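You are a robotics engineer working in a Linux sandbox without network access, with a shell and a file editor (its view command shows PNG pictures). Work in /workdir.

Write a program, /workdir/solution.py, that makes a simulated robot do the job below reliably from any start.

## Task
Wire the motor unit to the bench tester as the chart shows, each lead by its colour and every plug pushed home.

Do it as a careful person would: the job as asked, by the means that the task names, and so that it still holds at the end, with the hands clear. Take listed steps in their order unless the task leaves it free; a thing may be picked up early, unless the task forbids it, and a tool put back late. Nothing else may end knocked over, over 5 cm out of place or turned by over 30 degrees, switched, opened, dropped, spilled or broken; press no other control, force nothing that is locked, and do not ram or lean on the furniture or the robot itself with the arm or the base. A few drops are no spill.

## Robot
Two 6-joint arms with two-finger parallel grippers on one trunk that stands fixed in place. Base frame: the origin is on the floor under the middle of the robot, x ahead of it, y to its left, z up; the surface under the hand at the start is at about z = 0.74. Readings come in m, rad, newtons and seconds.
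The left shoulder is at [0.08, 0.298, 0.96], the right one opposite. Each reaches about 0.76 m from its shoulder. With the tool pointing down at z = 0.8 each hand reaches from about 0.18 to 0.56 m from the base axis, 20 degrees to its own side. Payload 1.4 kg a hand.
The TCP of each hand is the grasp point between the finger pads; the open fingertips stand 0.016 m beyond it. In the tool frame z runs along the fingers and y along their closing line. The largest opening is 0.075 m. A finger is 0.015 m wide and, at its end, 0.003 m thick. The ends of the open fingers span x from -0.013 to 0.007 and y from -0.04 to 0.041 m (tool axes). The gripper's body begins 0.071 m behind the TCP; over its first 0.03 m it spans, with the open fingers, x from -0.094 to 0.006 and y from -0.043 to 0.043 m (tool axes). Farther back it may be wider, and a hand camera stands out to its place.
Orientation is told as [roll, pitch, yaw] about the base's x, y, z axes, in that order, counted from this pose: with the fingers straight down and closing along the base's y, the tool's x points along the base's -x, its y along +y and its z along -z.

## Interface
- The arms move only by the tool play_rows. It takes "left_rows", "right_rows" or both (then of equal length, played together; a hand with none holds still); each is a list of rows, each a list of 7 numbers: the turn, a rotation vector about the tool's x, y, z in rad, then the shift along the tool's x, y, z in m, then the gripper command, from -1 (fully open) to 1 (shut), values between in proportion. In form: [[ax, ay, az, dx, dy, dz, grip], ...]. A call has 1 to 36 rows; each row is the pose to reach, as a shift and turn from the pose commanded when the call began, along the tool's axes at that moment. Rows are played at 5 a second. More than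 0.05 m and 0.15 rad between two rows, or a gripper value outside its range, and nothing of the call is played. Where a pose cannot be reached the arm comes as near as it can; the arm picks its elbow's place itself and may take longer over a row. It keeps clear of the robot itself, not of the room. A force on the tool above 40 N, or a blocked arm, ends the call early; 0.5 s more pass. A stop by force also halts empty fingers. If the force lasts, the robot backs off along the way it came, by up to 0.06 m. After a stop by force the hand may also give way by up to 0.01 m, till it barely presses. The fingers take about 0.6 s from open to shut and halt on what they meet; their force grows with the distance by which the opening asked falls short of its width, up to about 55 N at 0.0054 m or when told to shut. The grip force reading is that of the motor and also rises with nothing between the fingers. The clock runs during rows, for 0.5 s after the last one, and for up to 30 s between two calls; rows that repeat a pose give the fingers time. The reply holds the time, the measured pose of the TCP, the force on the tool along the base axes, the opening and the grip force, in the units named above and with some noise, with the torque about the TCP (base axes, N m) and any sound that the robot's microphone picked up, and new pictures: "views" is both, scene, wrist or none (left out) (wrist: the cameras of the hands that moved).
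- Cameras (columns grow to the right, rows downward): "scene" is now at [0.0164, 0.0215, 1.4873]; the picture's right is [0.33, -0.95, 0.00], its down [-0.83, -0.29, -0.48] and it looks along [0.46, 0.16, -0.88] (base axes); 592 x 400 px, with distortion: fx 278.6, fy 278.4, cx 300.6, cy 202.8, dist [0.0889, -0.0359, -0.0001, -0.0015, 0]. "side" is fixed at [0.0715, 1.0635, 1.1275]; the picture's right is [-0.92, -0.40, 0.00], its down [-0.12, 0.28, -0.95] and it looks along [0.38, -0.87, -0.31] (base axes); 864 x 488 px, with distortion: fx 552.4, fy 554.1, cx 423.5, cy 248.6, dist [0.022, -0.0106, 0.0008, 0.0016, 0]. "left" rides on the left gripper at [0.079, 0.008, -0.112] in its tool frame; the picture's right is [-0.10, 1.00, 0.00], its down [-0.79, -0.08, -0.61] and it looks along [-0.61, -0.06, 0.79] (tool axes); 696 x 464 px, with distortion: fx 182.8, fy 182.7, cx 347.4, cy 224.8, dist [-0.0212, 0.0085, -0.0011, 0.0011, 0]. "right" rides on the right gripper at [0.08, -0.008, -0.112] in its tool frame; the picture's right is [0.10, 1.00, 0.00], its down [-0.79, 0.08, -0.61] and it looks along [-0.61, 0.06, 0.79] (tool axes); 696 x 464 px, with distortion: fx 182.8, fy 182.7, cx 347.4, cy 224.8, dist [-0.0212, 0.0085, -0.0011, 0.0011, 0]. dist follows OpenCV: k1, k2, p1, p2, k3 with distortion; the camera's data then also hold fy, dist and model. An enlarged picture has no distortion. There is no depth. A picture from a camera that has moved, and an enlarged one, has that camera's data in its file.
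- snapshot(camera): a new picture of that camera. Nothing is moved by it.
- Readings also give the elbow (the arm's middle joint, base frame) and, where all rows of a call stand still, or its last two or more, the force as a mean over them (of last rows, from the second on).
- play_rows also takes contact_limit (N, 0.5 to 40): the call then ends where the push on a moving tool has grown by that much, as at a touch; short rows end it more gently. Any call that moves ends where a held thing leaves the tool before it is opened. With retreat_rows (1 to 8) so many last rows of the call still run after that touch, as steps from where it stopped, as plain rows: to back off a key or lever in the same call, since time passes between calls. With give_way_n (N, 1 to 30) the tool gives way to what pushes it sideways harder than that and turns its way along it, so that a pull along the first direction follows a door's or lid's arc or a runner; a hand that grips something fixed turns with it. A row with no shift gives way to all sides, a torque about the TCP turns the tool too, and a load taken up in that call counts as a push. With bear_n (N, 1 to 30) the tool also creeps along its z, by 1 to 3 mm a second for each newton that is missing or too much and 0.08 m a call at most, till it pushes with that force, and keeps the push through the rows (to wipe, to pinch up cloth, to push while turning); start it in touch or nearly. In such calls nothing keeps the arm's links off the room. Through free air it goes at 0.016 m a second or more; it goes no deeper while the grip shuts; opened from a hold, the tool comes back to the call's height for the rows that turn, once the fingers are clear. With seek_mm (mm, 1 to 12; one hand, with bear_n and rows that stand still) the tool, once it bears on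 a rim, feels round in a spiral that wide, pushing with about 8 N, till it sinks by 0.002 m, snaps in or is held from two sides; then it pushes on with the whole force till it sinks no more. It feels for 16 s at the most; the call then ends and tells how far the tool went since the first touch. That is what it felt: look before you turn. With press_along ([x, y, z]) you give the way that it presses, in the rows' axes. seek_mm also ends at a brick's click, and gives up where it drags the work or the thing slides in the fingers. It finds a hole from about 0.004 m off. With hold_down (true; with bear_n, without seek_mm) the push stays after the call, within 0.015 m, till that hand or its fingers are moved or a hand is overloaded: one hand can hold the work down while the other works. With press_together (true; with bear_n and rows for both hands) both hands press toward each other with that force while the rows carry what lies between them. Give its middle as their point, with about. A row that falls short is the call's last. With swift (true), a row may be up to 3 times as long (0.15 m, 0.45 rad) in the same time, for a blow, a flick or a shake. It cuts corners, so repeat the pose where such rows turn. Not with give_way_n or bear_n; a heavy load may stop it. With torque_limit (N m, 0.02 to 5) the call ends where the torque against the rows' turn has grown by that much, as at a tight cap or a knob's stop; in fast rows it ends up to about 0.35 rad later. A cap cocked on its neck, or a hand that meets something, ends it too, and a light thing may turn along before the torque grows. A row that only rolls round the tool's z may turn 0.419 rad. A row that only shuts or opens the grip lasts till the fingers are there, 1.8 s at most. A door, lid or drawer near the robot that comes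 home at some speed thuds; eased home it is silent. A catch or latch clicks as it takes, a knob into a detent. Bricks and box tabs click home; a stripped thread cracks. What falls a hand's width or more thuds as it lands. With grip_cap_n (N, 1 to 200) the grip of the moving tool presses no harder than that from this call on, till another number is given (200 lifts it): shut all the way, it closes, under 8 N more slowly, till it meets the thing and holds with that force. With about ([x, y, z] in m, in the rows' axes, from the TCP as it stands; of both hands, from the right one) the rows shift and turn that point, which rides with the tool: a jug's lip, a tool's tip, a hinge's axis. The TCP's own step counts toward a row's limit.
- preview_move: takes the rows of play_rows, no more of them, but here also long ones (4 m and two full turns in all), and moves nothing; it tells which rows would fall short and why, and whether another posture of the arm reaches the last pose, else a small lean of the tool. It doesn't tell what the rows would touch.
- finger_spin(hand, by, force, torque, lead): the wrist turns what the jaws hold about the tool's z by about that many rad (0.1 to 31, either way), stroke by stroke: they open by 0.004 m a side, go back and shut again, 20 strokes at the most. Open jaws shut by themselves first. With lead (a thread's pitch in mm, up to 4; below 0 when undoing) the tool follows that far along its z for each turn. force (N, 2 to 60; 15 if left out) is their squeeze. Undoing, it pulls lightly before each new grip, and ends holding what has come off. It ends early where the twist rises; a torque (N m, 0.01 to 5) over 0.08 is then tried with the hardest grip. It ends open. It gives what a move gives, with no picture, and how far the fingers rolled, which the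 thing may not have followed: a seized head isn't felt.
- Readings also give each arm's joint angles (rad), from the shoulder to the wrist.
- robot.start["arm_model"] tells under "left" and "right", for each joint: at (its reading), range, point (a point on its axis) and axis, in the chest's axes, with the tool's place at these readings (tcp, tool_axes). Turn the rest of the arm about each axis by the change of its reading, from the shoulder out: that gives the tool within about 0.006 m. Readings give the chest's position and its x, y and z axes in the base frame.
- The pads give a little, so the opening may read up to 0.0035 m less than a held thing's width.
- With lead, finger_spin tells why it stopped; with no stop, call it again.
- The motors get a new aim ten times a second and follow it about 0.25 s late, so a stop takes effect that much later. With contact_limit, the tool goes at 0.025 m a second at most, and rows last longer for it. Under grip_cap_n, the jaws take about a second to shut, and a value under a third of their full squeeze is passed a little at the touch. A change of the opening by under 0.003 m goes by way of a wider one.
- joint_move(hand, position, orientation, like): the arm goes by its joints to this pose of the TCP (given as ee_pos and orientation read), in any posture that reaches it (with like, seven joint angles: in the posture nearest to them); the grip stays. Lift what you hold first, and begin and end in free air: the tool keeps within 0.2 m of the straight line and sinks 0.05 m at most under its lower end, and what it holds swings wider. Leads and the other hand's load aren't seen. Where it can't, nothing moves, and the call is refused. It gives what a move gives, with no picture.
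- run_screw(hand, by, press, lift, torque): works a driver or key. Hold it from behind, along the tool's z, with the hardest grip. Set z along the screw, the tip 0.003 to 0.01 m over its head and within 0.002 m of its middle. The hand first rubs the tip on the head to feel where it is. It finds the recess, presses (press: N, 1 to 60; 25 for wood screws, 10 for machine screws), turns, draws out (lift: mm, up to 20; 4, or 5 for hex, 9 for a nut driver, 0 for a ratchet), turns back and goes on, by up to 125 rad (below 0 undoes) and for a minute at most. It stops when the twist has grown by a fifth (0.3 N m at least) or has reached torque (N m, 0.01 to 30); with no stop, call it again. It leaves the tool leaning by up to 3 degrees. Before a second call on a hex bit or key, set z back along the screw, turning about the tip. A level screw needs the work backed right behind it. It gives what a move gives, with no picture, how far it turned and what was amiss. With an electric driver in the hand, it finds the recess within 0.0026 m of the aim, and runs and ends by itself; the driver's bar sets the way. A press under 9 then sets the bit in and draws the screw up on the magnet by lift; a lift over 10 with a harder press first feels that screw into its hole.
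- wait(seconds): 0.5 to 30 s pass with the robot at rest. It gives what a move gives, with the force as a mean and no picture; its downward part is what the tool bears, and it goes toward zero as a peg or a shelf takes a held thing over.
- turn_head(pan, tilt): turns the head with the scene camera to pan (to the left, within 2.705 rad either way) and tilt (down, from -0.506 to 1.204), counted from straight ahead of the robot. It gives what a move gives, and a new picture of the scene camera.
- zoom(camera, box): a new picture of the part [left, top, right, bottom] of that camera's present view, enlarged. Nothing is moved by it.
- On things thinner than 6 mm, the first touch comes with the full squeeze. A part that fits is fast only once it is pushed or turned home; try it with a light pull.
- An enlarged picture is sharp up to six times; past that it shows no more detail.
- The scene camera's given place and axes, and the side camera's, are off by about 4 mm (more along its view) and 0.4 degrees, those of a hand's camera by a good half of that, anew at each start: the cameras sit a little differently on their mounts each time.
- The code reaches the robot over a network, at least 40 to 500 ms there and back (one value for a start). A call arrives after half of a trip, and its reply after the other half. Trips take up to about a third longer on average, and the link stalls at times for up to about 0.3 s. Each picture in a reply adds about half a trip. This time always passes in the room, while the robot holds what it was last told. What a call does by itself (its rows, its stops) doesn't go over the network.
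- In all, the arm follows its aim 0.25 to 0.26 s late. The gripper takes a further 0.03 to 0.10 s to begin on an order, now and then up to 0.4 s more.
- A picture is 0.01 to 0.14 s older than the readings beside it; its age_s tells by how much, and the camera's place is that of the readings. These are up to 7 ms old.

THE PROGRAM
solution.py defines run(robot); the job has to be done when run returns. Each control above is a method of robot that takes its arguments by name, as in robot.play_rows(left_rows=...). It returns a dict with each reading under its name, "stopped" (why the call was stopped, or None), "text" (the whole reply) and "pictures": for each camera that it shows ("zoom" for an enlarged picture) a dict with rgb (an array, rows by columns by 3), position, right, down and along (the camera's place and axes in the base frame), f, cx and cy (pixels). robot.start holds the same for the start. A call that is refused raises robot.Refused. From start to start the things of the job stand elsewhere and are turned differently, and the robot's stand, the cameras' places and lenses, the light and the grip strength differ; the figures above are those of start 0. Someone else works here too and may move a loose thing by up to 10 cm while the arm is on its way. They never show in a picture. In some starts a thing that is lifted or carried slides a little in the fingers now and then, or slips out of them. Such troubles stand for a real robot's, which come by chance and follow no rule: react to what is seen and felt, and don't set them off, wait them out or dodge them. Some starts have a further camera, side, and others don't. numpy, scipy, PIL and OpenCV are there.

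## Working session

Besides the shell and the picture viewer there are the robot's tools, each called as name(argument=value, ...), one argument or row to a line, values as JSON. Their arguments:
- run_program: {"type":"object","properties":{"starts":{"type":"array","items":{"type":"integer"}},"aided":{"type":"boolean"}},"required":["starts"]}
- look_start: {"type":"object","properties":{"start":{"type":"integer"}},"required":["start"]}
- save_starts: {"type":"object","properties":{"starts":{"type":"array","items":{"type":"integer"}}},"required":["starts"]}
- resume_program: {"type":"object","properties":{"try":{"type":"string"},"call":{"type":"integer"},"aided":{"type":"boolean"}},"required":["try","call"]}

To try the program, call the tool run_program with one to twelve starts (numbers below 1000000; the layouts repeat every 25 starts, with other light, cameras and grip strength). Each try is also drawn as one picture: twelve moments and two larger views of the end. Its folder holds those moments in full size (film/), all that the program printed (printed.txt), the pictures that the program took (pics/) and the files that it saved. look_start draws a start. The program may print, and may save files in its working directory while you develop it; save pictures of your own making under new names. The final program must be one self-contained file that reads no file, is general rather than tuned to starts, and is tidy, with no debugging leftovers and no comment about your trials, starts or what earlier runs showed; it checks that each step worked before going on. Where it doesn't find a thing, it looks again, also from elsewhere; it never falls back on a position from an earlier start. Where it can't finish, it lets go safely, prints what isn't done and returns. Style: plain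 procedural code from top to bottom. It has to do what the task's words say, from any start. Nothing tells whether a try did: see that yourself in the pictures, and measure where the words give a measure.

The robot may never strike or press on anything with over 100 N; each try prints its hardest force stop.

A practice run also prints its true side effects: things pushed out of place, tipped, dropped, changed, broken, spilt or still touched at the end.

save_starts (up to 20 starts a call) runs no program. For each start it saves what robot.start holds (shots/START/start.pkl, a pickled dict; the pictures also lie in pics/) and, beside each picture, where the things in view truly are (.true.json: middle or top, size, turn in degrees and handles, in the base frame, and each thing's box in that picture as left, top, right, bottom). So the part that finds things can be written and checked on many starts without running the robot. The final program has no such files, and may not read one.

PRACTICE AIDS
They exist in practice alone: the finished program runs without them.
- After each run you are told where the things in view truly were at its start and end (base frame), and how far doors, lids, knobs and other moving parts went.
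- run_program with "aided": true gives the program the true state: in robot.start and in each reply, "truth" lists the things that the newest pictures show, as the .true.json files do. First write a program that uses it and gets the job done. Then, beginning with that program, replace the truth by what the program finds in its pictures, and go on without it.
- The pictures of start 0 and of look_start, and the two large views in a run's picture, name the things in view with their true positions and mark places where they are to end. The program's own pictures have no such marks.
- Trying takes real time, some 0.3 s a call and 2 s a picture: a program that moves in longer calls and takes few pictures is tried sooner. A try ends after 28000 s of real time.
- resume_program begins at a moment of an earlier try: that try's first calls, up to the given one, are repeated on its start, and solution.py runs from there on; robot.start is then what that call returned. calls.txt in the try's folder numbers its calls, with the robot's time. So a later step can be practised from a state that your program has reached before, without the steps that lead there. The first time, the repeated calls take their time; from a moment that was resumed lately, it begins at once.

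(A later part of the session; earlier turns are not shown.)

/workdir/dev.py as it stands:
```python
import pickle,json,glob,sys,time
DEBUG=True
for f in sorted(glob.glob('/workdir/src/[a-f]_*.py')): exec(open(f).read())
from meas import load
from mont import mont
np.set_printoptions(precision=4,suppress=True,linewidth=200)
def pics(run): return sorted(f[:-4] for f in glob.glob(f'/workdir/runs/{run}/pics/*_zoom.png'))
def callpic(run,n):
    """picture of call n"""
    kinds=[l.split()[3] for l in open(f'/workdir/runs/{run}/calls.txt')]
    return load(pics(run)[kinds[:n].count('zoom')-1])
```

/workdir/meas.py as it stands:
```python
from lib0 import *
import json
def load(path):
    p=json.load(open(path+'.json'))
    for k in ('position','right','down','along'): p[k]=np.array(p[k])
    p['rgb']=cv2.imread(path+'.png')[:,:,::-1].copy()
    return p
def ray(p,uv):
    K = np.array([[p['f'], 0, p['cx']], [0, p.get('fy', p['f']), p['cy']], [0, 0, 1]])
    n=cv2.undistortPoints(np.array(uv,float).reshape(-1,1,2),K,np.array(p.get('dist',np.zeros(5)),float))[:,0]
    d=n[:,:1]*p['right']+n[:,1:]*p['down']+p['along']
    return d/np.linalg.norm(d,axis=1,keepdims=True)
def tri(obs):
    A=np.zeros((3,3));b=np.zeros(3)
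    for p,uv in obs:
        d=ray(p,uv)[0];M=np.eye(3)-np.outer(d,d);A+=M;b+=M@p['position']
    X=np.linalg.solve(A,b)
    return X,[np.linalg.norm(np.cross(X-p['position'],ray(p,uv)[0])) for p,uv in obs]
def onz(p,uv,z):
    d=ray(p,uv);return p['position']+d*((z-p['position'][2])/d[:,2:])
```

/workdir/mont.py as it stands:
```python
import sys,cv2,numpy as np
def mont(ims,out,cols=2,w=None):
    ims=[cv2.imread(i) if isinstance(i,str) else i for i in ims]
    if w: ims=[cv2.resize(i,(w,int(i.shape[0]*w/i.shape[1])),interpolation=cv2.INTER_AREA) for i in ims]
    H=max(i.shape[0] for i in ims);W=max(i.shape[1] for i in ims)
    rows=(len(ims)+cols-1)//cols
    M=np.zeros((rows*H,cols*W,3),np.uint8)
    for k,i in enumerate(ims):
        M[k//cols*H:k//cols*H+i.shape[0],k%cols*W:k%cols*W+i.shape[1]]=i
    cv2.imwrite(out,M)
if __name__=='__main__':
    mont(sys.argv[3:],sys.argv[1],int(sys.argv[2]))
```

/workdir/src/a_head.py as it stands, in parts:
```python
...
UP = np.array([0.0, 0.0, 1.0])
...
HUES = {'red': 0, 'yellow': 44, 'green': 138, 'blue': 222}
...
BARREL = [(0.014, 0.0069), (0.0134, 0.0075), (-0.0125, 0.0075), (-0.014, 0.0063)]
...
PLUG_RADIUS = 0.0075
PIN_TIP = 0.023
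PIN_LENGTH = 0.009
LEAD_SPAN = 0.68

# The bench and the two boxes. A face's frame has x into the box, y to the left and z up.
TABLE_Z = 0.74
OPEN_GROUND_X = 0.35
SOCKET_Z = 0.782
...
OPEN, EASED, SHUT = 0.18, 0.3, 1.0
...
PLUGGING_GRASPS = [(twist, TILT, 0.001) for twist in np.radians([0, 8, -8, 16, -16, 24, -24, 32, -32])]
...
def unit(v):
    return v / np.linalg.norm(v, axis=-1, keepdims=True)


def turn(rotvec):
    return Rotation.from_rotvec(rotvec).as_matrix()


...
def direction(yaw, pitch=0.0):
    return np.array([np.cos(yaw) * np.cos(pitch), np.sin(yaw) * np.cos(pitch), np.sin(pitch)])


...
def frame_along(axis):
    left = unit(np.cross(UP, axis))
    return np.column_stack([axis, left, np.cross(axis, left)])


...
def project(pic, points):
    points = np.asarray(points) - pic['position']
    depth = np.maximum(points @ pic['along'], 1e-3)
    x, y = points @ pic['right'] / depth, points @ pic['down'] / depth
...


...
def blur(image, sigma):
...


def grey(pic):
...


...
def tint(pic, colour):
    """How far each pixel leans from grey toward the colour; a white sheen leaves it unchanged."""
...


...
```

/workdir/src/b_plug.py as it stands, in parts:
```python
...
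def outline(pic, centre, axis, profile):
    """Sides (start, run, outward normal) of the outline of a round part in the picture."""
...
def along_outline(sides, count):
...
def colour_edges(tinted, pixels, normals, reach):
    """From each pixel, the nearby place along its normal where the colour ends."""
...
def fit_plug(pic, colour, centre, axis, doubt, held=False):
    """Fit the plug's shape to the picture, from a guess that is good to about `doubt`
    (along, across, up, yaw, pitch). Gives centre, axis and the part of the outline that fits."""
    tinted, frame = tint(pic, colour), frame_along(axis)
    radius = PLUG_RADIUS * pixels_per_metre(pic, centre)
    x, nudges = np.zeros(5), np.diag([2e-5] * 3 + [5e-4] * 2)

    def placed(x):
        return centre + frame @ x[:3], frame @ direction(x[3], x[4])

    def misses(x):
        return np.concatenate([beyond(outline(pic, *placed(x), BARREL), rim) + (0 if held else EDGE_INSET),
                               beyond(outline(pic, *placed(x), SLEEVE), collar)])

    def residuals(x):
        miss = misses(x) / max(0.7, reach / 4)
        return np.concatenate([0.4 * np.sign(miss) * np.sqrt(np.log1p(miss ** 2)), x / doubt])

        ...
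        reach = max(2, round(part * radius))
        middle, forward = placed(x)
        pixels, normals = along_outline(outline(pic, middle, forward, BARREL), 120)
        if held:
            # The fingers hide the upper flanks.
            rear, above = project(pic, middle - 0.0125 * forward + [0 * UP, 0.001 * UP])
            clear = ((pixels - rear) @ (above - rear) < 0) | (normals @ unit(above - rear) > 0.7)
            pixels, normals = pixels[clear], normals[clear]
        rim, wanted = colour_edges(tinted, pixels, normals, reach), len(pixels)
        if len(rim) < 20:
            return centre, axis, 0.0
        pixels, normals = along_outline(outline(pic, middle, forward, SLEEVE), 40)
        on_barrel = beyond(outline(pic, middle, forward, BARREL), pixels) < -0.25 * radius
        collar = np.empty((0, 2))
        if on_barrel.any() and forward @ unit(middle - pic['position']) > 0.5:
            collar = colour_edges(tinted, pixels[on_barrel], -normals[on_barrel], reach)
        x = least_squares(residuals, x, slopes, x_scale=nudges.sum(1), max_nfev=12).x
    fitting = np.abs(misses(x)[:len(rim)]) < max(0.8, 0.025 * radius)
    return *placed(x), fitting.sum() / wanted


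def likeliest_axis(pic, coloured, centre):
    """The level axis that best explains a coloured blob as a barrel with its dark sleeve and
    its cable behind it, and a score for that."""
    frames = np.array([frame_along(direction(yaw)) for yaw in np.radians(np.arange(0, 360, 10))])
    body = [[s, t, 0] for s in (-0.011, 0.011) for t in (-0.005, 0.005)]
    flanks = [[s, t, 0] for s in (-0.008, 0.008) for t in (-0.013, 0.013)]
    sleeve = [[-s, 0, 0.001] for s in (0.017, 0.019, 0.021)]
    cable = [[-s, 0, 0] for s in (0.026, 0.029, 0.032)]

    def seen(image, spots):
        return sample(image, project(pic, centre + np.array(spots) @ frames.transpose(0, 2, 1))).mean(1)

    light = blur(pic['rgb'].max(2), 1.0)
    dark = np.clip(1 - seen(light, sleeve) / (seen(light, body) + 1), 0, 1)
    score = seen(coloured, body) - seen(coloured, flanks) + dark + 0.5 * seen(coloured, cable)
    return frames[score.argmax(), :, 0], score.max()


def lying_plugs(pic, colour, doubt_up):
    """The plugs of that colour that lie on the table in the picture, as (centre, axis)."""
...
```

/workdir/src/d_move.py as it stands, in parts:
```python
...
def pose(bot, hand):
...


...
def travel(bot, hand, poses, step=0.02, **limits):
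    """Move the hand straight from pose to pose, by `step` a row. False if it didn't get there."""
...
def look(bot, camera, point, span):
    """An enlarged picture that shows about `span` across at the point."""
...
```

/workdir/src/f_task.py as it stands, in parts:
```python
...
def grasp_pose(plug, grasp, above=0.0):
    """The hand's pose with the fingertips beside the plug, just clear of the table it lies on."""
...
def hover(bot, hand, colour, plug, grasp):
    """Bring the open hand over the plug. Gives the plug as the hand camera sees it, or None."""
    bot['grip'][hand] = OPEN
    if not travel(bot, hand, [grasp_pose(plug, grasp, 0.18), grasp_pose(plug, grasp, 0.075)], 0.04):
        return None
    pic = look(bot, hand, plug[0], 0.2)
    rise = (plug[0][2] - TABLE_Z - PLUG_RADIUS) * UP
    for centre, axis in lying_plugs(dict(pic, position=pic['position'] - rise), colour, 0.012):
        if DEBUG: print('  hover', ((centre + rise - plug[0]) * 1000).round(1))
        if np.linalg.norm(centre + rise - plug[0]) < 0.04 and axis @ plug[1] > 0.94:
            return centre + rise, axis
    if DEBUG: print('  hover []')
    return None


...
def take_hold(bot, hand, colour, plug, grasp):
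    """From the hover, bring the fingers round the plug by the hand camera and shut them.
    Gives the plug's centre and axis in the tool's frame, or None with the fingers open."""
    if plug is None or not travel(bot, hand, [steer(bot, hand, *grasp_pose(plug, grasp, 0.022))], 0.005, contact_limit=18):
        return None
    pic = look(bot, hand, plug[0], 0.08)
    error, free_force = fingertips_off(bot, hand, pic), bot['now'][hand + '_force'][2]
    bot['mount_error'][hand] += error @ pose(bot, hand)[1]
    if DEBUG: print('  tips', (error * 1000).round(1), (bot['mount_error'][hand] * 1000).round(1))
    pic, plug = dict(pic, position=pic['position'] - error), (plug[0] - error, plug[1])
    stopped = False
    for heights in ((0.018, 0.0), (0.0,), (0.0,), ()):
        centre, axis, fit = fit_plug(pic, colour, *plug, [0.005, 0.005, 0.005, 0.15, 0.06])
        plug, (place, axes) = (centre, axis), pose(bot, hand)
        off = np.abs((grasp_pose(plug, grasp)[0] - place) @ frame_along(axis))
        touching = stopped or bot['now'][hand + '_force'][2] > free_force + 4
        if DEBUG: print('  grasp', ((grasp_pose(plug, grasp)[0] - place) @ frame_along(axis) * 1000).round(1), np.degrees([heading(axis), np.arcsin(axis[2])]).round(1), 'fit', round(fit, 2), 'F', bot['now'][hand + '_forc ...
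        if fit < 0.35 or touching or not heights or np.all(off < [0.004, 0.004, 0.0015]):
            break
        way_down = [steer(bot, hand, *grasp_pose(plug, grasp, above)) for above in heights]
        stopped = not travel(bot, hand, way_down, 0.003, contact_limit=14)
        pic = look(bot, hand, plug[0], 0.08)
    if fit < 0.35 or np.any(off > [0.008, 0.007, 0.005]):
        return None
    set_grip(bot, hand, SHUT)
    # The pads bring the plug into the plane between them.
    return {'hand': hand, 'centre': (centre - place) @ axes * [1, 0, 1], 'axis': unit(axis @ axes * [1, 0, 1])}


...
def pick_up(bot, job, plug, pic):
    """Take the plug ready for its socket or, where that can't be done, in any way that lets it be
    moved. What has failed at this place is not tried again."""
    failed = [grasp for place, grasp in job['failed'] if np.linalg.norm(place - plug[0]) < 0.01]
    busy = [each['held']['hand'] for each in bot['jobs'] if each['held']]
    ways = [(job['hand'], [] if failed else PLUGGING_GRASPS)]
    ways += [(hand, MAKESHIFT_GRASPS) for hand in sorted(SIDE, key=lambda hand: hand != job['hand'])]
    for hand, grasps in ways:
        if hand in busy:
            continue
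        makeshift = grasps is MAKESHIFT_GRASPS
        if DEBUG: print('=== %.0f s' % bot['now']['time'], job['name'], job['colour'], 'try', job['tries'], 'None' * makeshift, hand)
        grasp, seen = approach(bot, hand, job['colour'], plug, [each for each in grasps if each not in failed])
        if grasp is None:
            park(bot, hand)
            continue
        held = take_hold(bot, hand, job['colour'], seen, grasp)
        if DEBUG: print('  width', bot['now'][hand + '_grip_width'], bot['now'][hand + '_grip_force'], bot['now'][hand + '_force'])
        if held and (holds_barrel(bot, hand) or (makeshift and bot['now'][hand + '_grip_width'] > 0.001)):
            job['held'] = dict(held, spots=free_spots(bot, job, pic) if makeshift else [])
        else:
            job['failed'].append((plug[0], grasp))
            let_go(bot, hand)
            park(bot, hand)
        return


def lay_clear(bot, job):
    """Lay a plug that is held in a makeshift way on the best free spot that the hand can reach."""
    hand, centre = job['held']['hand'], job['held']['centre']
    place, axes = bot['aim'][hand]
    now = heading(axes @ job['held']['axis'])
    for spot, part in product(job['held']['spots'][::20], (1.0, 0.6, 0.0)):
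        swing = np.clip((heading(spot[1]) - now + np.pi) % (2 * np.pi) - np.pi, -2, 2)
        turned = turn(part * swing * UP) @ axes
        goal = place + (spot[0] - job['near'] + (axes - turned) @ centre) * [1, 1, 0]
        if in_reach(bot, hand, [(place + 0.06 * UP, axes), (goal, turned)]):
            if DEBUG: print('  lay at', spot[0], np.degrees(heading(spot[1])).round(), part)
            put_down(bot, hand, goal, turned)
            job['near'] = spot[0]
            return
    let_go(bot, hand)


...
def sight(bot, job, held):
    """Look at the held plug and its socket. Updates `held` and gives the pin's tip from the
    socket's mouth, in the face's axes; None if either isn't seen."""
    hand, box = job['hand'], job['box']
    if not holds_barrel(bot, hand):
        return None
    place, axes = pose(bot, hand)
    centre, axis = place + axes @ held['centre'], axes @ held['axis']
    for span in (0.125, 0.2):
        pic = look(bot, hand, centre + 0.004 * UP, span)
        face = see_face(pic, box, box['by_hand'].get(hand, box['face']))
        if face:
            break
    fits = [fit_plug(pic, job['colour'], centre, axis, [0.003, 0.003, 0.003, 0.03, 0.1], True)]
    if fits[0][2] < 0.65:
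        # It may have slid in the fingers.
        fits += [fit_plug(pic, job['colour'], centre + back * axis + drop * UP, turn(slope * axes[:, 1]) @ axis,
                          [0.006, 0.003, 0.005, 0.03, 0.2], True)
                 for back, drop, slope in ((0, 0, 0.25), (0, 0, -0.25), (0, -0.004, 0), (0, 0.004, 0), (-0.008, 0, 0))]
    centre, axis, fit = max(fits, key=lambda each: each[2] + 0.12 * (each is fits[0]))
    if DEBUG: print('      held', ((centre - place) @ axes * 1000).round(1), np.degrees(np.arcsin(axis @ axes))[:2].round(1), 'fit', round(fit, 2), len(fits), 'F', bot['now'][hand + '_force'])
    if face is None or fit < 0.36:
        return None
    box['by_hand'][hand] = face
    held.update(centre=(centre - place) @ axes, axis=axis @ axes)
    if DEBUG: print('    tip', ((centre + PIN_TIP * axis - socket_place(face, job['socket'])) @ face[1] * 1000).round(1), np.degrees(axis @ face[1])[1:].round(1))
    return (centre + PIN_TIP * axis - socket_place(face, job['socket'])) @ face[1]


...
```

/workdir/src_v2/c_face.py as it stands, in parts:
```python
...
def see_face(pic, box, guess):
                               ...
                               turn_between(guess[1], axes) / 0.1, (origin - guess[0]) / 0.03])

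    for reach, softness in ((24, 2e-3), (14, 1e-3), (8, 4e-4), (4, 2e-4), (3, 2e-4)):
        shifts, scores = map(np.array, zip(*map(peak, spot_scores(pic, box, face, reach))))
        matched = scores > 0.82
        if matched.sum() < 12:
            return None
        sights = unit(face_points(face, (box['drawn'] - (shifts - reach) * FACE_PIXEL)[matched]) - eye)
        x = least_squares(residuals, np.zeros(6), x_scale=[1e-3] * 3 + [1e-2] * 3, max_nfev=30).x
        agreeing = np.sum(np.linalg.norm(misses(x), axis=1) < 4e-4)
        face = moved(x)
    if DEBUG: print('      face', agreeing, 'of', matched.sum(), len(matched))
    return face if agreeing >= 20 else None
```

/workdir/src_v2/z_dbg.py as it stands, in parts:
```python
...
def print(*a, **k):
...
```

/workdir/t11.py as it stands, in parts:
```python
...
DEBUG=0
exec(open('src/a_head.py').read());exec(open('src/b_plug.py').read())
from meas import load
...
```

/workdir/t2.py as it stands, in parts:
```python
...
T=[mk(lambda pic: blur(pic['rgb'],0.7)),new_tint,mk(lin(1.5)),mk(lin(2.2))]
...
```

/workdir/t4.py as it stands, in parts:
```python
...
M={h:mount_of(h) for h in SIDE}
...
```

View /workdir/tmp/m.png

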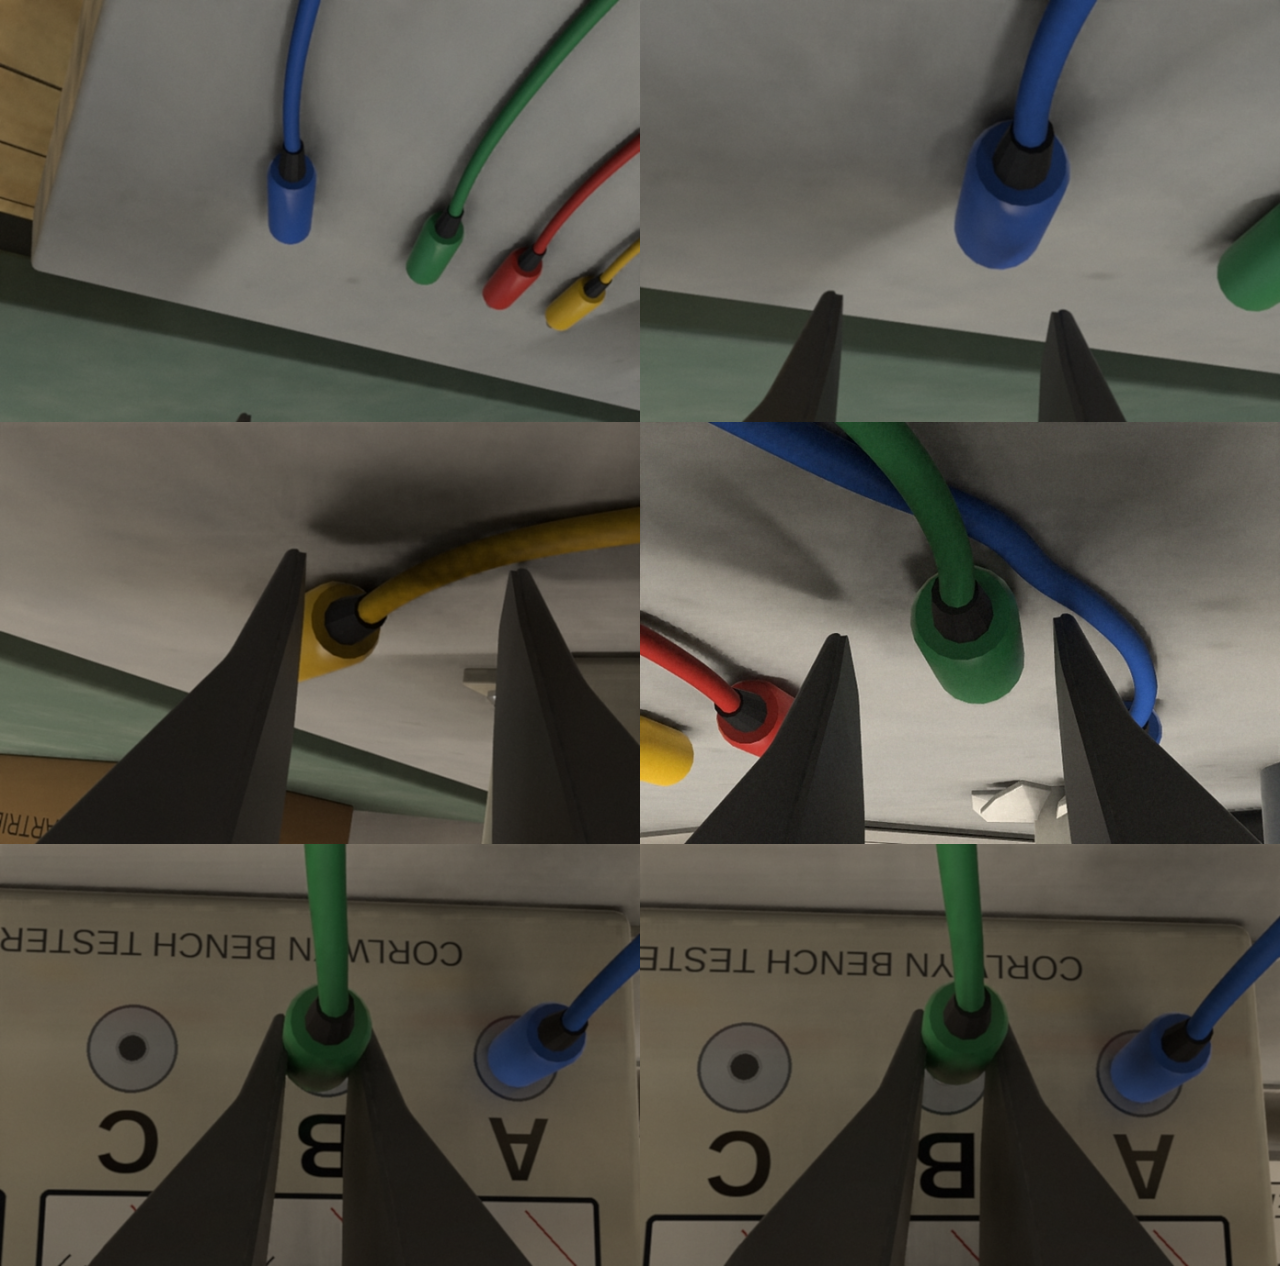

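```bash
cd /workdir && cat > t6.py <<'EOF'
exec(open('t4.py').read().split('def work')[0])
def carries(run):
    t=open(f'runs/{run}/log.txt').read()
    for part in t.split('=== ')[1:]:
        m0=re.match(r'(\d+) s (motor unit|tester) (\w+)',part); col=m0[3]; hand='left' if m0[2][0]=='m' else 'right'
        ms=list(re.finditer(r'#(\d+) +face.*\n +held \[(.*?)\] \[(.*?)\] fit (\S+)',part))
        seq=[]
        for m in ms:
            pic=callpic(run,int(m[1]))
            axes=np.array([pic['right'],pic['down'],pic['along']]).T@M[hand][1:]
            place=pic['position']-axes@M[hand][0]
            a=np.sin(np.radians(np.array(m[3].split(),float)))
            seq.append((int(m[1]),pic,place,axes,np.array(m[2].split(),float)/1000,np.append(a,np.sqrt(1-a@a)),float(m[4])))
        if seq: yield (run,int(m0[1]),hand,col),seq
if __name__=='__main__':
    data=[c for r in sorted(glob.glob('runs/01[78]*')) for c in carries(os.path.basename(r))]
    pickle.dump(data,open('tmp/carries.pkl','wb')); print(len(data),sum(len(s) for _,s in data))
    worst=sorted([(s[6],k,s) for k,seq in data for s in seq],key=lambda e:e[0])[:12]
    ims=[]
    for f,k,(n,pic,place,axes,c,a,_) in worst:
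        print(f,k,n)
        col=k[3]; c,a,f=fit_plug(pic,col,place+axes@c,axes@a,[0.003,0.003,0.003,0.03,0.1],True)
        u,v=project(pic,c).astype(int); H=75; Z=3; T=tint(pic,col)
        im=pic['rgb'][v-H:v+H,u-H:u+H,::-1]; im=np.clip(im*110/im.mean(),0,255).astype(np.uint8)
        im=cv2.resize(im,None,fx=Z,fy=Z,interpolation=cv2.INTER_CUBIC).copy()
        to=lambda p:((p-[u-H,v-H]+0.5)*Z-0.5).round().astype(np.int32)
        o=outline(pic,c,a,BARREL); cv2.polylines(im,[to(o[0])],True,(255,0,255),1)
        px,nn=along_outline(o,120)
        for p in to(colour_edges(T,px,nn,6)): cv2.circle(im,tuple(map(int,p)),2,(0,0,255),-1)
        ims.append(im)
    mont(ims,'tmp/m.png',4,400)
EOF
time python3 t6.py
```

```text
148 636
0.51 ('017_start105', 134, 'left', 'green') 90
0.52 ('018_start107', 67, 'left', 'blue') 51
0.52 ('018_start120', 165, 'right', 'green') 126
0.54 ('018_start118', 180, 'right', 'green') 119
0.54 ('018_start120', 165, 'right', 'green') 124
0.56 ('017_start105', 134, 'left', 'green') 99
0.57 ('017_start102', 248, 'left', 'yellow') 173
0.58 ('018_start120', 197, 'right', 'green') 148
0.59 ('017_start105', 134, 'left', 'green') 93
0.59 ('018_start108', 146, 'left', 'green') 115
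0.6 ('017_start105', 134, 'left', 'green') 88
0.61 ('018_start120', 197, 'right', 'green') 150
real	0m11.608s
user	0m8.570s
sys	0m2.032s
```

View /workdir/tmp/m.png

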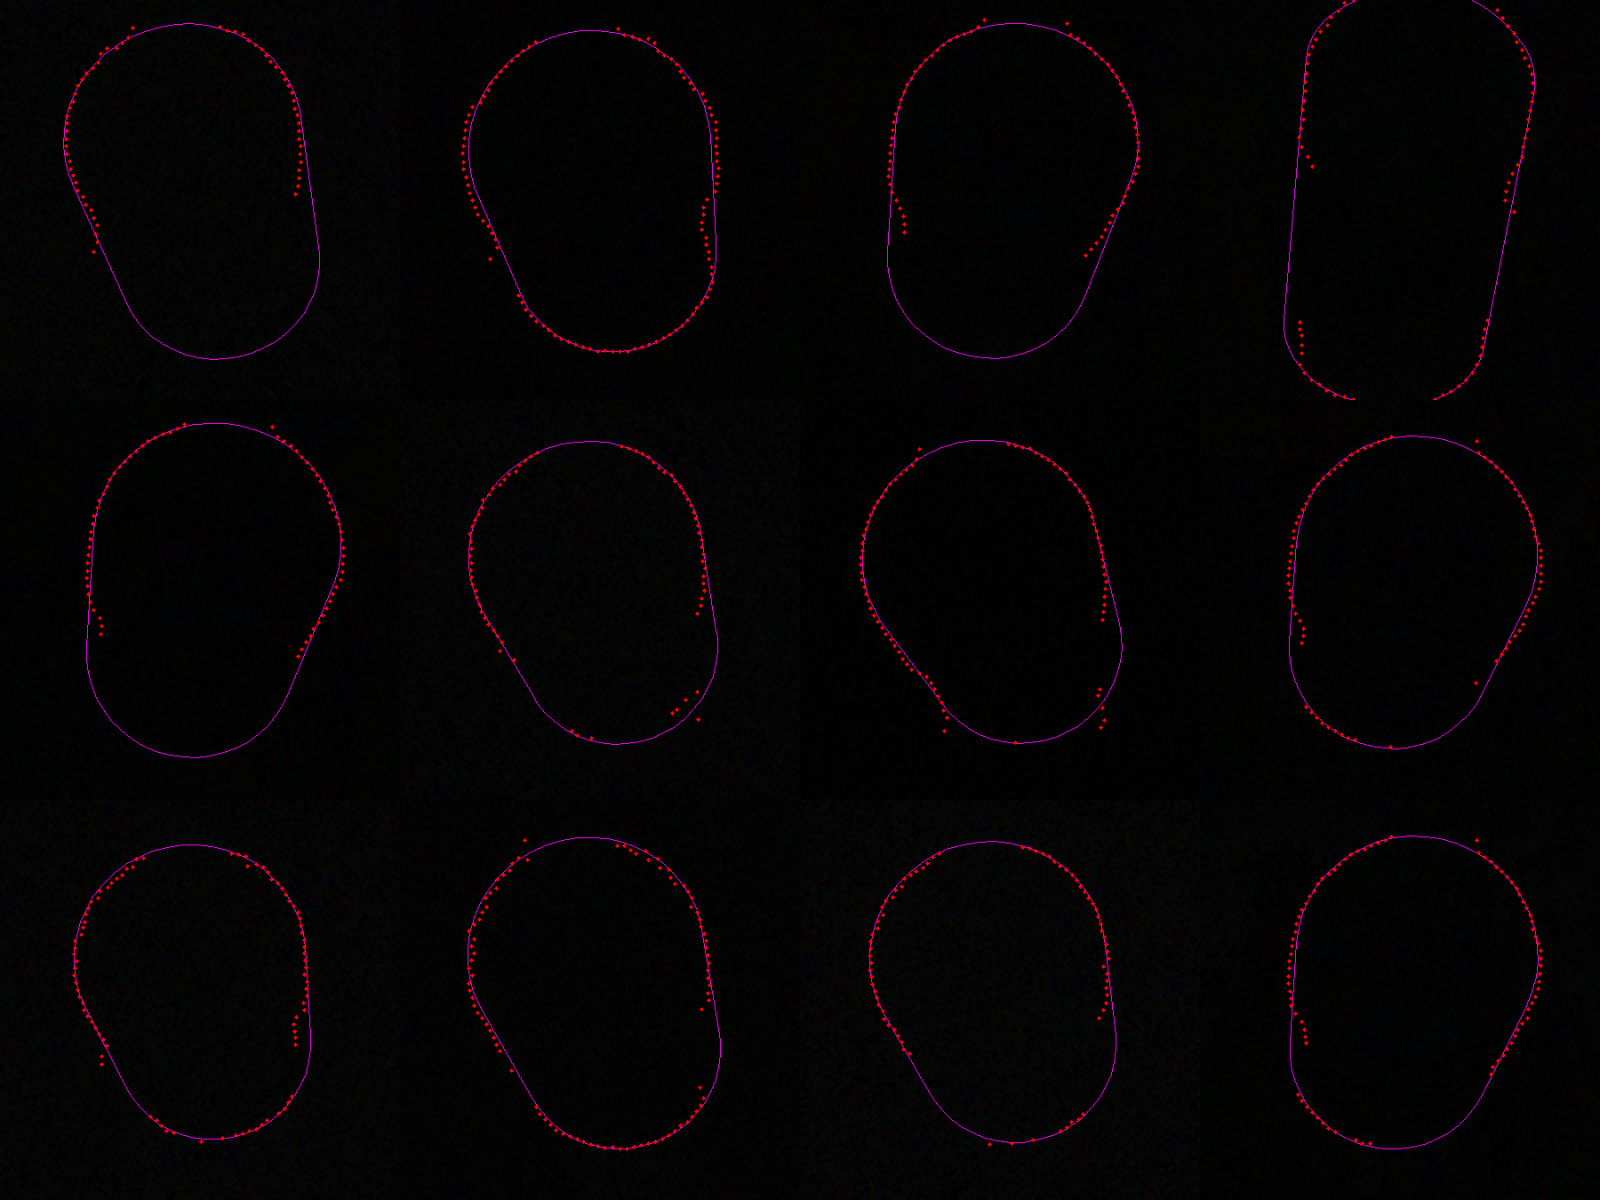

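```bash
cd /workdir && cat > t7.py <<'EOF'
exec(open('dev.py').read())
import os
from multiprocessing import Pool
DEBUG=0
data=pickle.load(open('tmp/carries.pkl','rb'))
base=open('src/b_plug.py').read()
def variant(*subs):
    s=base
    for a,b in subs:
        assert s.count(a)==1,a
        s=s.replace(a,b)
    return s
LUM=[('''        rim, wanted = colour_edges(tinted, pixels, normals, reach), len(pixels)
''','''        rim, wanted = colour_edges(tinted, pixels, normals, reach), len(pixels)
        if held:
            front = normals @ unit(above - rear) > 0.8
            if len(colour_edges(tinted, pixels[front], normals[front], reach)) < 0.7 * front.sum():
                rim = np.vstack([rim, colour_edges(dark, pixels[front], normals[front], min(reach, LR))])
'''),('''    x, nudges =''','''    dark = 1e3 * (20 / (blur(grey(pic), 1.0) + 5)) ** 3
    x, nudges =''')]
V={'base':base,
   'lum':variant(*LUM),
   'soft':variant(("max(0.7, reach / 4)","max(0.7, reach / 3)"),("0.4 * np.sign","0.8 * np.sign")),
   'nfev':variant(("max_nfev=12","max_nfev=30")),
   'w':variant(("0.4 * np.sign","0.8 * np.sign")),
   }
LR=12
def work(arg):
    name,i=arg
    exec(V[name],globals())
    k,seq=data[i]; col=k[3]; out=[]
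    rng=np.random.default_rng(i)
    best=max(seq,key=lambda s:s[6]); 
    for n,pic,place,axes,c,a,f in seq:
        c0=best[4]+rng.normal(0,0.0015,3)*[1,0.3,1]; a0=turn([0,rng.normal(0,0.05),0])@best[5]
        c2,a2,f2=fit_plug(pic,col,place+axes@c0,axes@a0,[0.003,0.003,0.003,0.03,0.1],True)
        tip=(c2+PIN_TIP*a2-place)@axes
        out.append([*(tip@np.array([best[5],[0,1,0],np.cross(best[5],[0,1,0])]).T*1000),f2])
    out=np.array(out); out[:,:3]-=np.median(out[:,:3],0)
    return col,out
if __name__=='__main__':
  idx=[i for i,(k,s) in enumerate(data) if len(s)>=3 and (k[3] in('green','blue') or i%3==0)]
  for name in sys.argv[1:]:
    with Pool(2) as p: res=p.map(work,[(name,i) for i in idx])
    for col in HUES:
        a=np.vstack([o for c,o in res if c==col]); e=np.abs(a[:,:3])
        print(name,col,len(a),'along',np.percentile(e[:,0],[50,90,100]).round(2),'up',np.percentile(e[:,2],[50,90,98,100]).round(2),'fit',np.percentile(a[:,3],[0,5,50]).round(2))
EOF
time python3 t7.py base lum soft nfev w
```

```text
base red 54 along [0.07 0.29 0.58] up [0.03 0.08 0.14 0.15] fit [0.7  0.74 0.83]
base yellow 56 along [0.1  0.29 0.51] up [0.03 0.09 0.16 0.19] fit [0.58 0.7  0.84]
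base green 155 along [0.18 0.57 1.97] up [0.04 0.15 0.33 3.29] fit [0.5  0.61 0.79]
base blue 160 along [0.16 0.51 5.41] up [0.04 0.12 0.31 5.16] fit [0.   0.65 0.83]
lum red 54 along [0.08 0.29 4.05] up [0.03 0.1  0.15 8.44] fit [0.48 0.73 0.83]
lum yellow 56 along [0.1  0.28 0.51] up [0.03 0.1  0.2  0.96] fit [0.58 0.7  0.84]
lum green 155 along [0.2  0.61 5.26] up [0.04 0.18 1.93 8.77] fit [0.51 0.6  0.79]
lum blue 160 along [0.16 0.51 4.68] up [0.04 0.12 0.31 4.77] fit [0.14 0.65 0.83]
soft red 54 along [0.07 0.22 0.41] up [0.02 0.1  0.12 0.14] fit [0.7  0.74 0.83]
soft yellow 56 along [0.08 0.21 0.32] up [0.03 0.09 0.16 0.23] fit [0.56 0.7  0.84]
soft green 155 along [0.12 0.5  2.03] up [0.04 0.13 0.38 5.54] fit [0.36 0.62 0.8 ]
soft blue 160 along [0.11 0.42 5.83] up [0.03 0.11 0.29 4.89] fit [0.   0.66 0.82]
nfev red 54 along [0.08 0.29 0.58] up [0.03 0.08 0.14 0.17] fit [0.69 0.74 0.83]
nfev yellow 56 along [0.1  0.3  0.52] up [0.03 0.09 0.13 0.21] fit [0.56 0.7  0.84]
nfev green 155 along [0.17 0.57 1.97] up [0.04 0.15 0.33 2.82] fit [0.46 0.62 0.79]
nfev blue 160 along [0.16 0.5  5.6 ] up [0.04 0.12 0.31 4.99] fit [0.   0.68 0.83]
w red 54 along [0.06 0.18 0.36] up [0.02 0.09 0.14 0.14] fit [0.69 0.75 0.83]
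w yellow 56 along [0.06 0.23 0.37] up [0.03 0.09 0.16 0.21] fit [0.56 0.69 0.84]
w green 155 along [0.13 0.46 2.02] up [0.04 0.15 0.37 2.99] fit [0.52 0.61 0.8 ]
w blue 160 along [0.09 0.35 5.88] up [0.03 0.11 0.29 4.88] fit [0.   0.66 0.83]
real	1m39.927s
user	3m8.295s
sys	0m7.575s
```

```bash
cd /workdir && python3 - <<'EOF'
def sub(path, old, new):
    s=open(path).read()
    assert s.count(old)==1, (path, old, s.count(old))
    open(path,'w').write(s.replace(old,new))
D='src/d_move.py'; F='src/f_task.py'; A='src/a_head.py'; B='src/b_plug.py'
sub(B,'''def likeliest_axis(''','''def refit_plug(pic, colour, centre, axis, doubt, held=False):
    """Like fit_plug, but where the guess fits badly the plug is also sought round about it."""
    fits, frame = [fit_plug(pic, colour, centre, axis, doubt, held)], frame_along(axis)
    if fits[0][2] < 0.65:
        fits += [fit_plug(pic, colour, centre + frame @ move, frame @ direction(0, slope),
                          np.multiply(doubt, [2, 1, 2, 1, 2]), held) for *move, slope in OTHER_GUESSES]
    return max(fits, key=lambda each: each[2] + 0.12 * (each is fits[0]))


def likeliest_axis(''')
sub(A,'''LEAD_SPAN = 0.68
''','''LEAD_SPAN = 0.68
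# Where else a plug may be, as (along, across, up, pitch) from where it is expected.
OTHER_GUESSES = [(0, 0, 0, 0.25), (0, 0, 0, -0.25), (0, 0, 0.005, 0), (0, 0, -0.005, 0), (-0.008, 0, 0, 0),
                 (0, 0.005, 0, 0), (0, -0.005, 0, 0)]
''')
s=open(F).read()
i=s.index("    fits = [fit_plug(pic, job['colour'], centre, axis"); j=s.index("    if DEBUG: print('      held'")
s=s[:i]+"    centre, axis, fit = refit_plug(pic, job['colour'], centre, axis, [0.003, 0.003, 0.003, 0.03, 0.1], True)\n"+s[j:]
s=s.replace("round(fit, 2), len(fits), 'F'","round(fit, 2), 'F'")
open(F,'w').write(s)
sub(F,'''    bot['grip'][hand] = OPEN
    if not travel(bot, hand, [grasp_pose(plug, grasp, 0.18), grasp_pose(plug, grasp, 0.075)], 0.04):
        return None
    pic = look(bot, hand, plug[0], 0.2)
    rise = (plug[0][2] - TABLE_Z - PLUG_RADIUS) * UP
    for centre, axis in lying_plugs(dict(pic, position=pic['position'] - rise), colour, 0.012):
        if DEBUG: print('  hover', ((centre + rise - plug[0]) * 1000).round(1))
        if np.linalg.norm(centre + rise - plug[0]) < 0.04 and axis @ plug[1] > 0.94:
            return centre + rise, axis
''','''    bot['grip'][hand], high = OPEN, grasp_pose(plug, grasp, 0.18)
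    travel(bot, hand, [high], 0.04)
    if np.linalg.norm(pose(bot, hand)[0] - high[0]) > 0.07 or not travel(bot, hand, [grasp_pose(plug, grasp, 0.075)]):
        return None
    pic = look(bot, hand, plug[0], 0.2)
    # The wrist's unknown bend makes the bench seem higher or lower than it is.
    for height in plug[0][2] + np.array([0, 0.015, -0.015, 0.03]):
        rise = (height - TABLE_Z - PLUG_RADIUS) * UP
        for centre, axis in lying_plugs(dict(pic, position=pic['position'] - rise), colour, 0.012):
            if DEBUG: print('  hover', ((centre + rise - plug[0]) * 1000).round(1), round(height - plug[0][2], 3))
            if np.linalg.norm(centre + rise - plug[0]) < 0.05 and axis @ plug[1] > 0.94:
                return centre + rise, axis
''')
sub(F,'''    stopped = False
    for heights in ((0.018, 0.0), (0.0,), (0.0,), ()):
        centre, axis, fit = fit_plug(pic, colour, *plug, [0.005, 0.005, 0.005, 0.15, 0.06])
        plug, (place, axes) = (centre, axis), pose(bot, hand)
        off = np.abs((grasp_pose(plug, grasp)[0] - place) @ frame_along(axis))
''','''    stopped = False
    for heights in ((0.018, 0.0), (0.0,), (0.0,), ()):
        *seen, fit = refit_plug(pic, colour, *plug, [0.005, 0.005, 0.005, 0.15, 0.06])
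        centre, axis = plug = seen if fit > 0.35 else plug
        place, axes = pose(bot, hand)
        off = np.abs((grasp_pose(plug, grasp)[0] - place) @ frame_along(axis))
''')
sub(F,"if fit < 0.35 or touching","if fit <= 0.35 or touching")
sub(F,"    if fit < 0.35 or np.any(off > [0.008, 0.007, 0.005]):","    if np.any(off > [0.008, 0.007, 0.005]):")
sub(F,"[] if failed else PLUGGING_GRASPS)]","PLUGGING_GRASPS if len(failed) < 2 else [])]")
sub(F,'''            job['near'] = spot[0]
''','''            job.update(near=spot[0], failed=[])
''')
EOF
cat > t1.py <<'EOF'
exec(open('dev.py').read())
pic=callpic('018_start118',29)
c=np.array([0.3265,-0.3561,0.7475])+np.array([-8.2,-7.8,-6.4])/1000; a=direction(np.radians(-61.1),-0.02)
t=time.time(); r=refit_plug(pic,'blue',c,a,[0.005, 0.005, 0.005, 0.15, 0.06]); print(r,(r[0]-c)@frame_along(a),time.time()-t)
pic=callpic('018_start119',16)
for h in (0,0.015,0.03):
    print(h,[(c+h*UP-[0.332,0.5543,0.7475],a) for c,a in lying_plugs(dict(pic,position=pic['position']-h*UP),'blue',0.012)])
EOF
python3 t1.py; ./build.sh
```

```text
(array([ 0.3236, -0.3607,  0.7385]), array([ 0.4832, -0.8749, -0.0331]), np.float64(0.85)) [-0.0002  0.0062 -0.0026] 0.5431580543518066
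0 []
0.015 [(array([-0.0118,  0.0162,  0.0179]), array([0.4995, 0.8608, 0.0976]))]
0.03 [(array([-0.0121,  0.0157,  0.0182]), array([0.4993, 0.8613, 0.0947]))]
1157 solution.py
```

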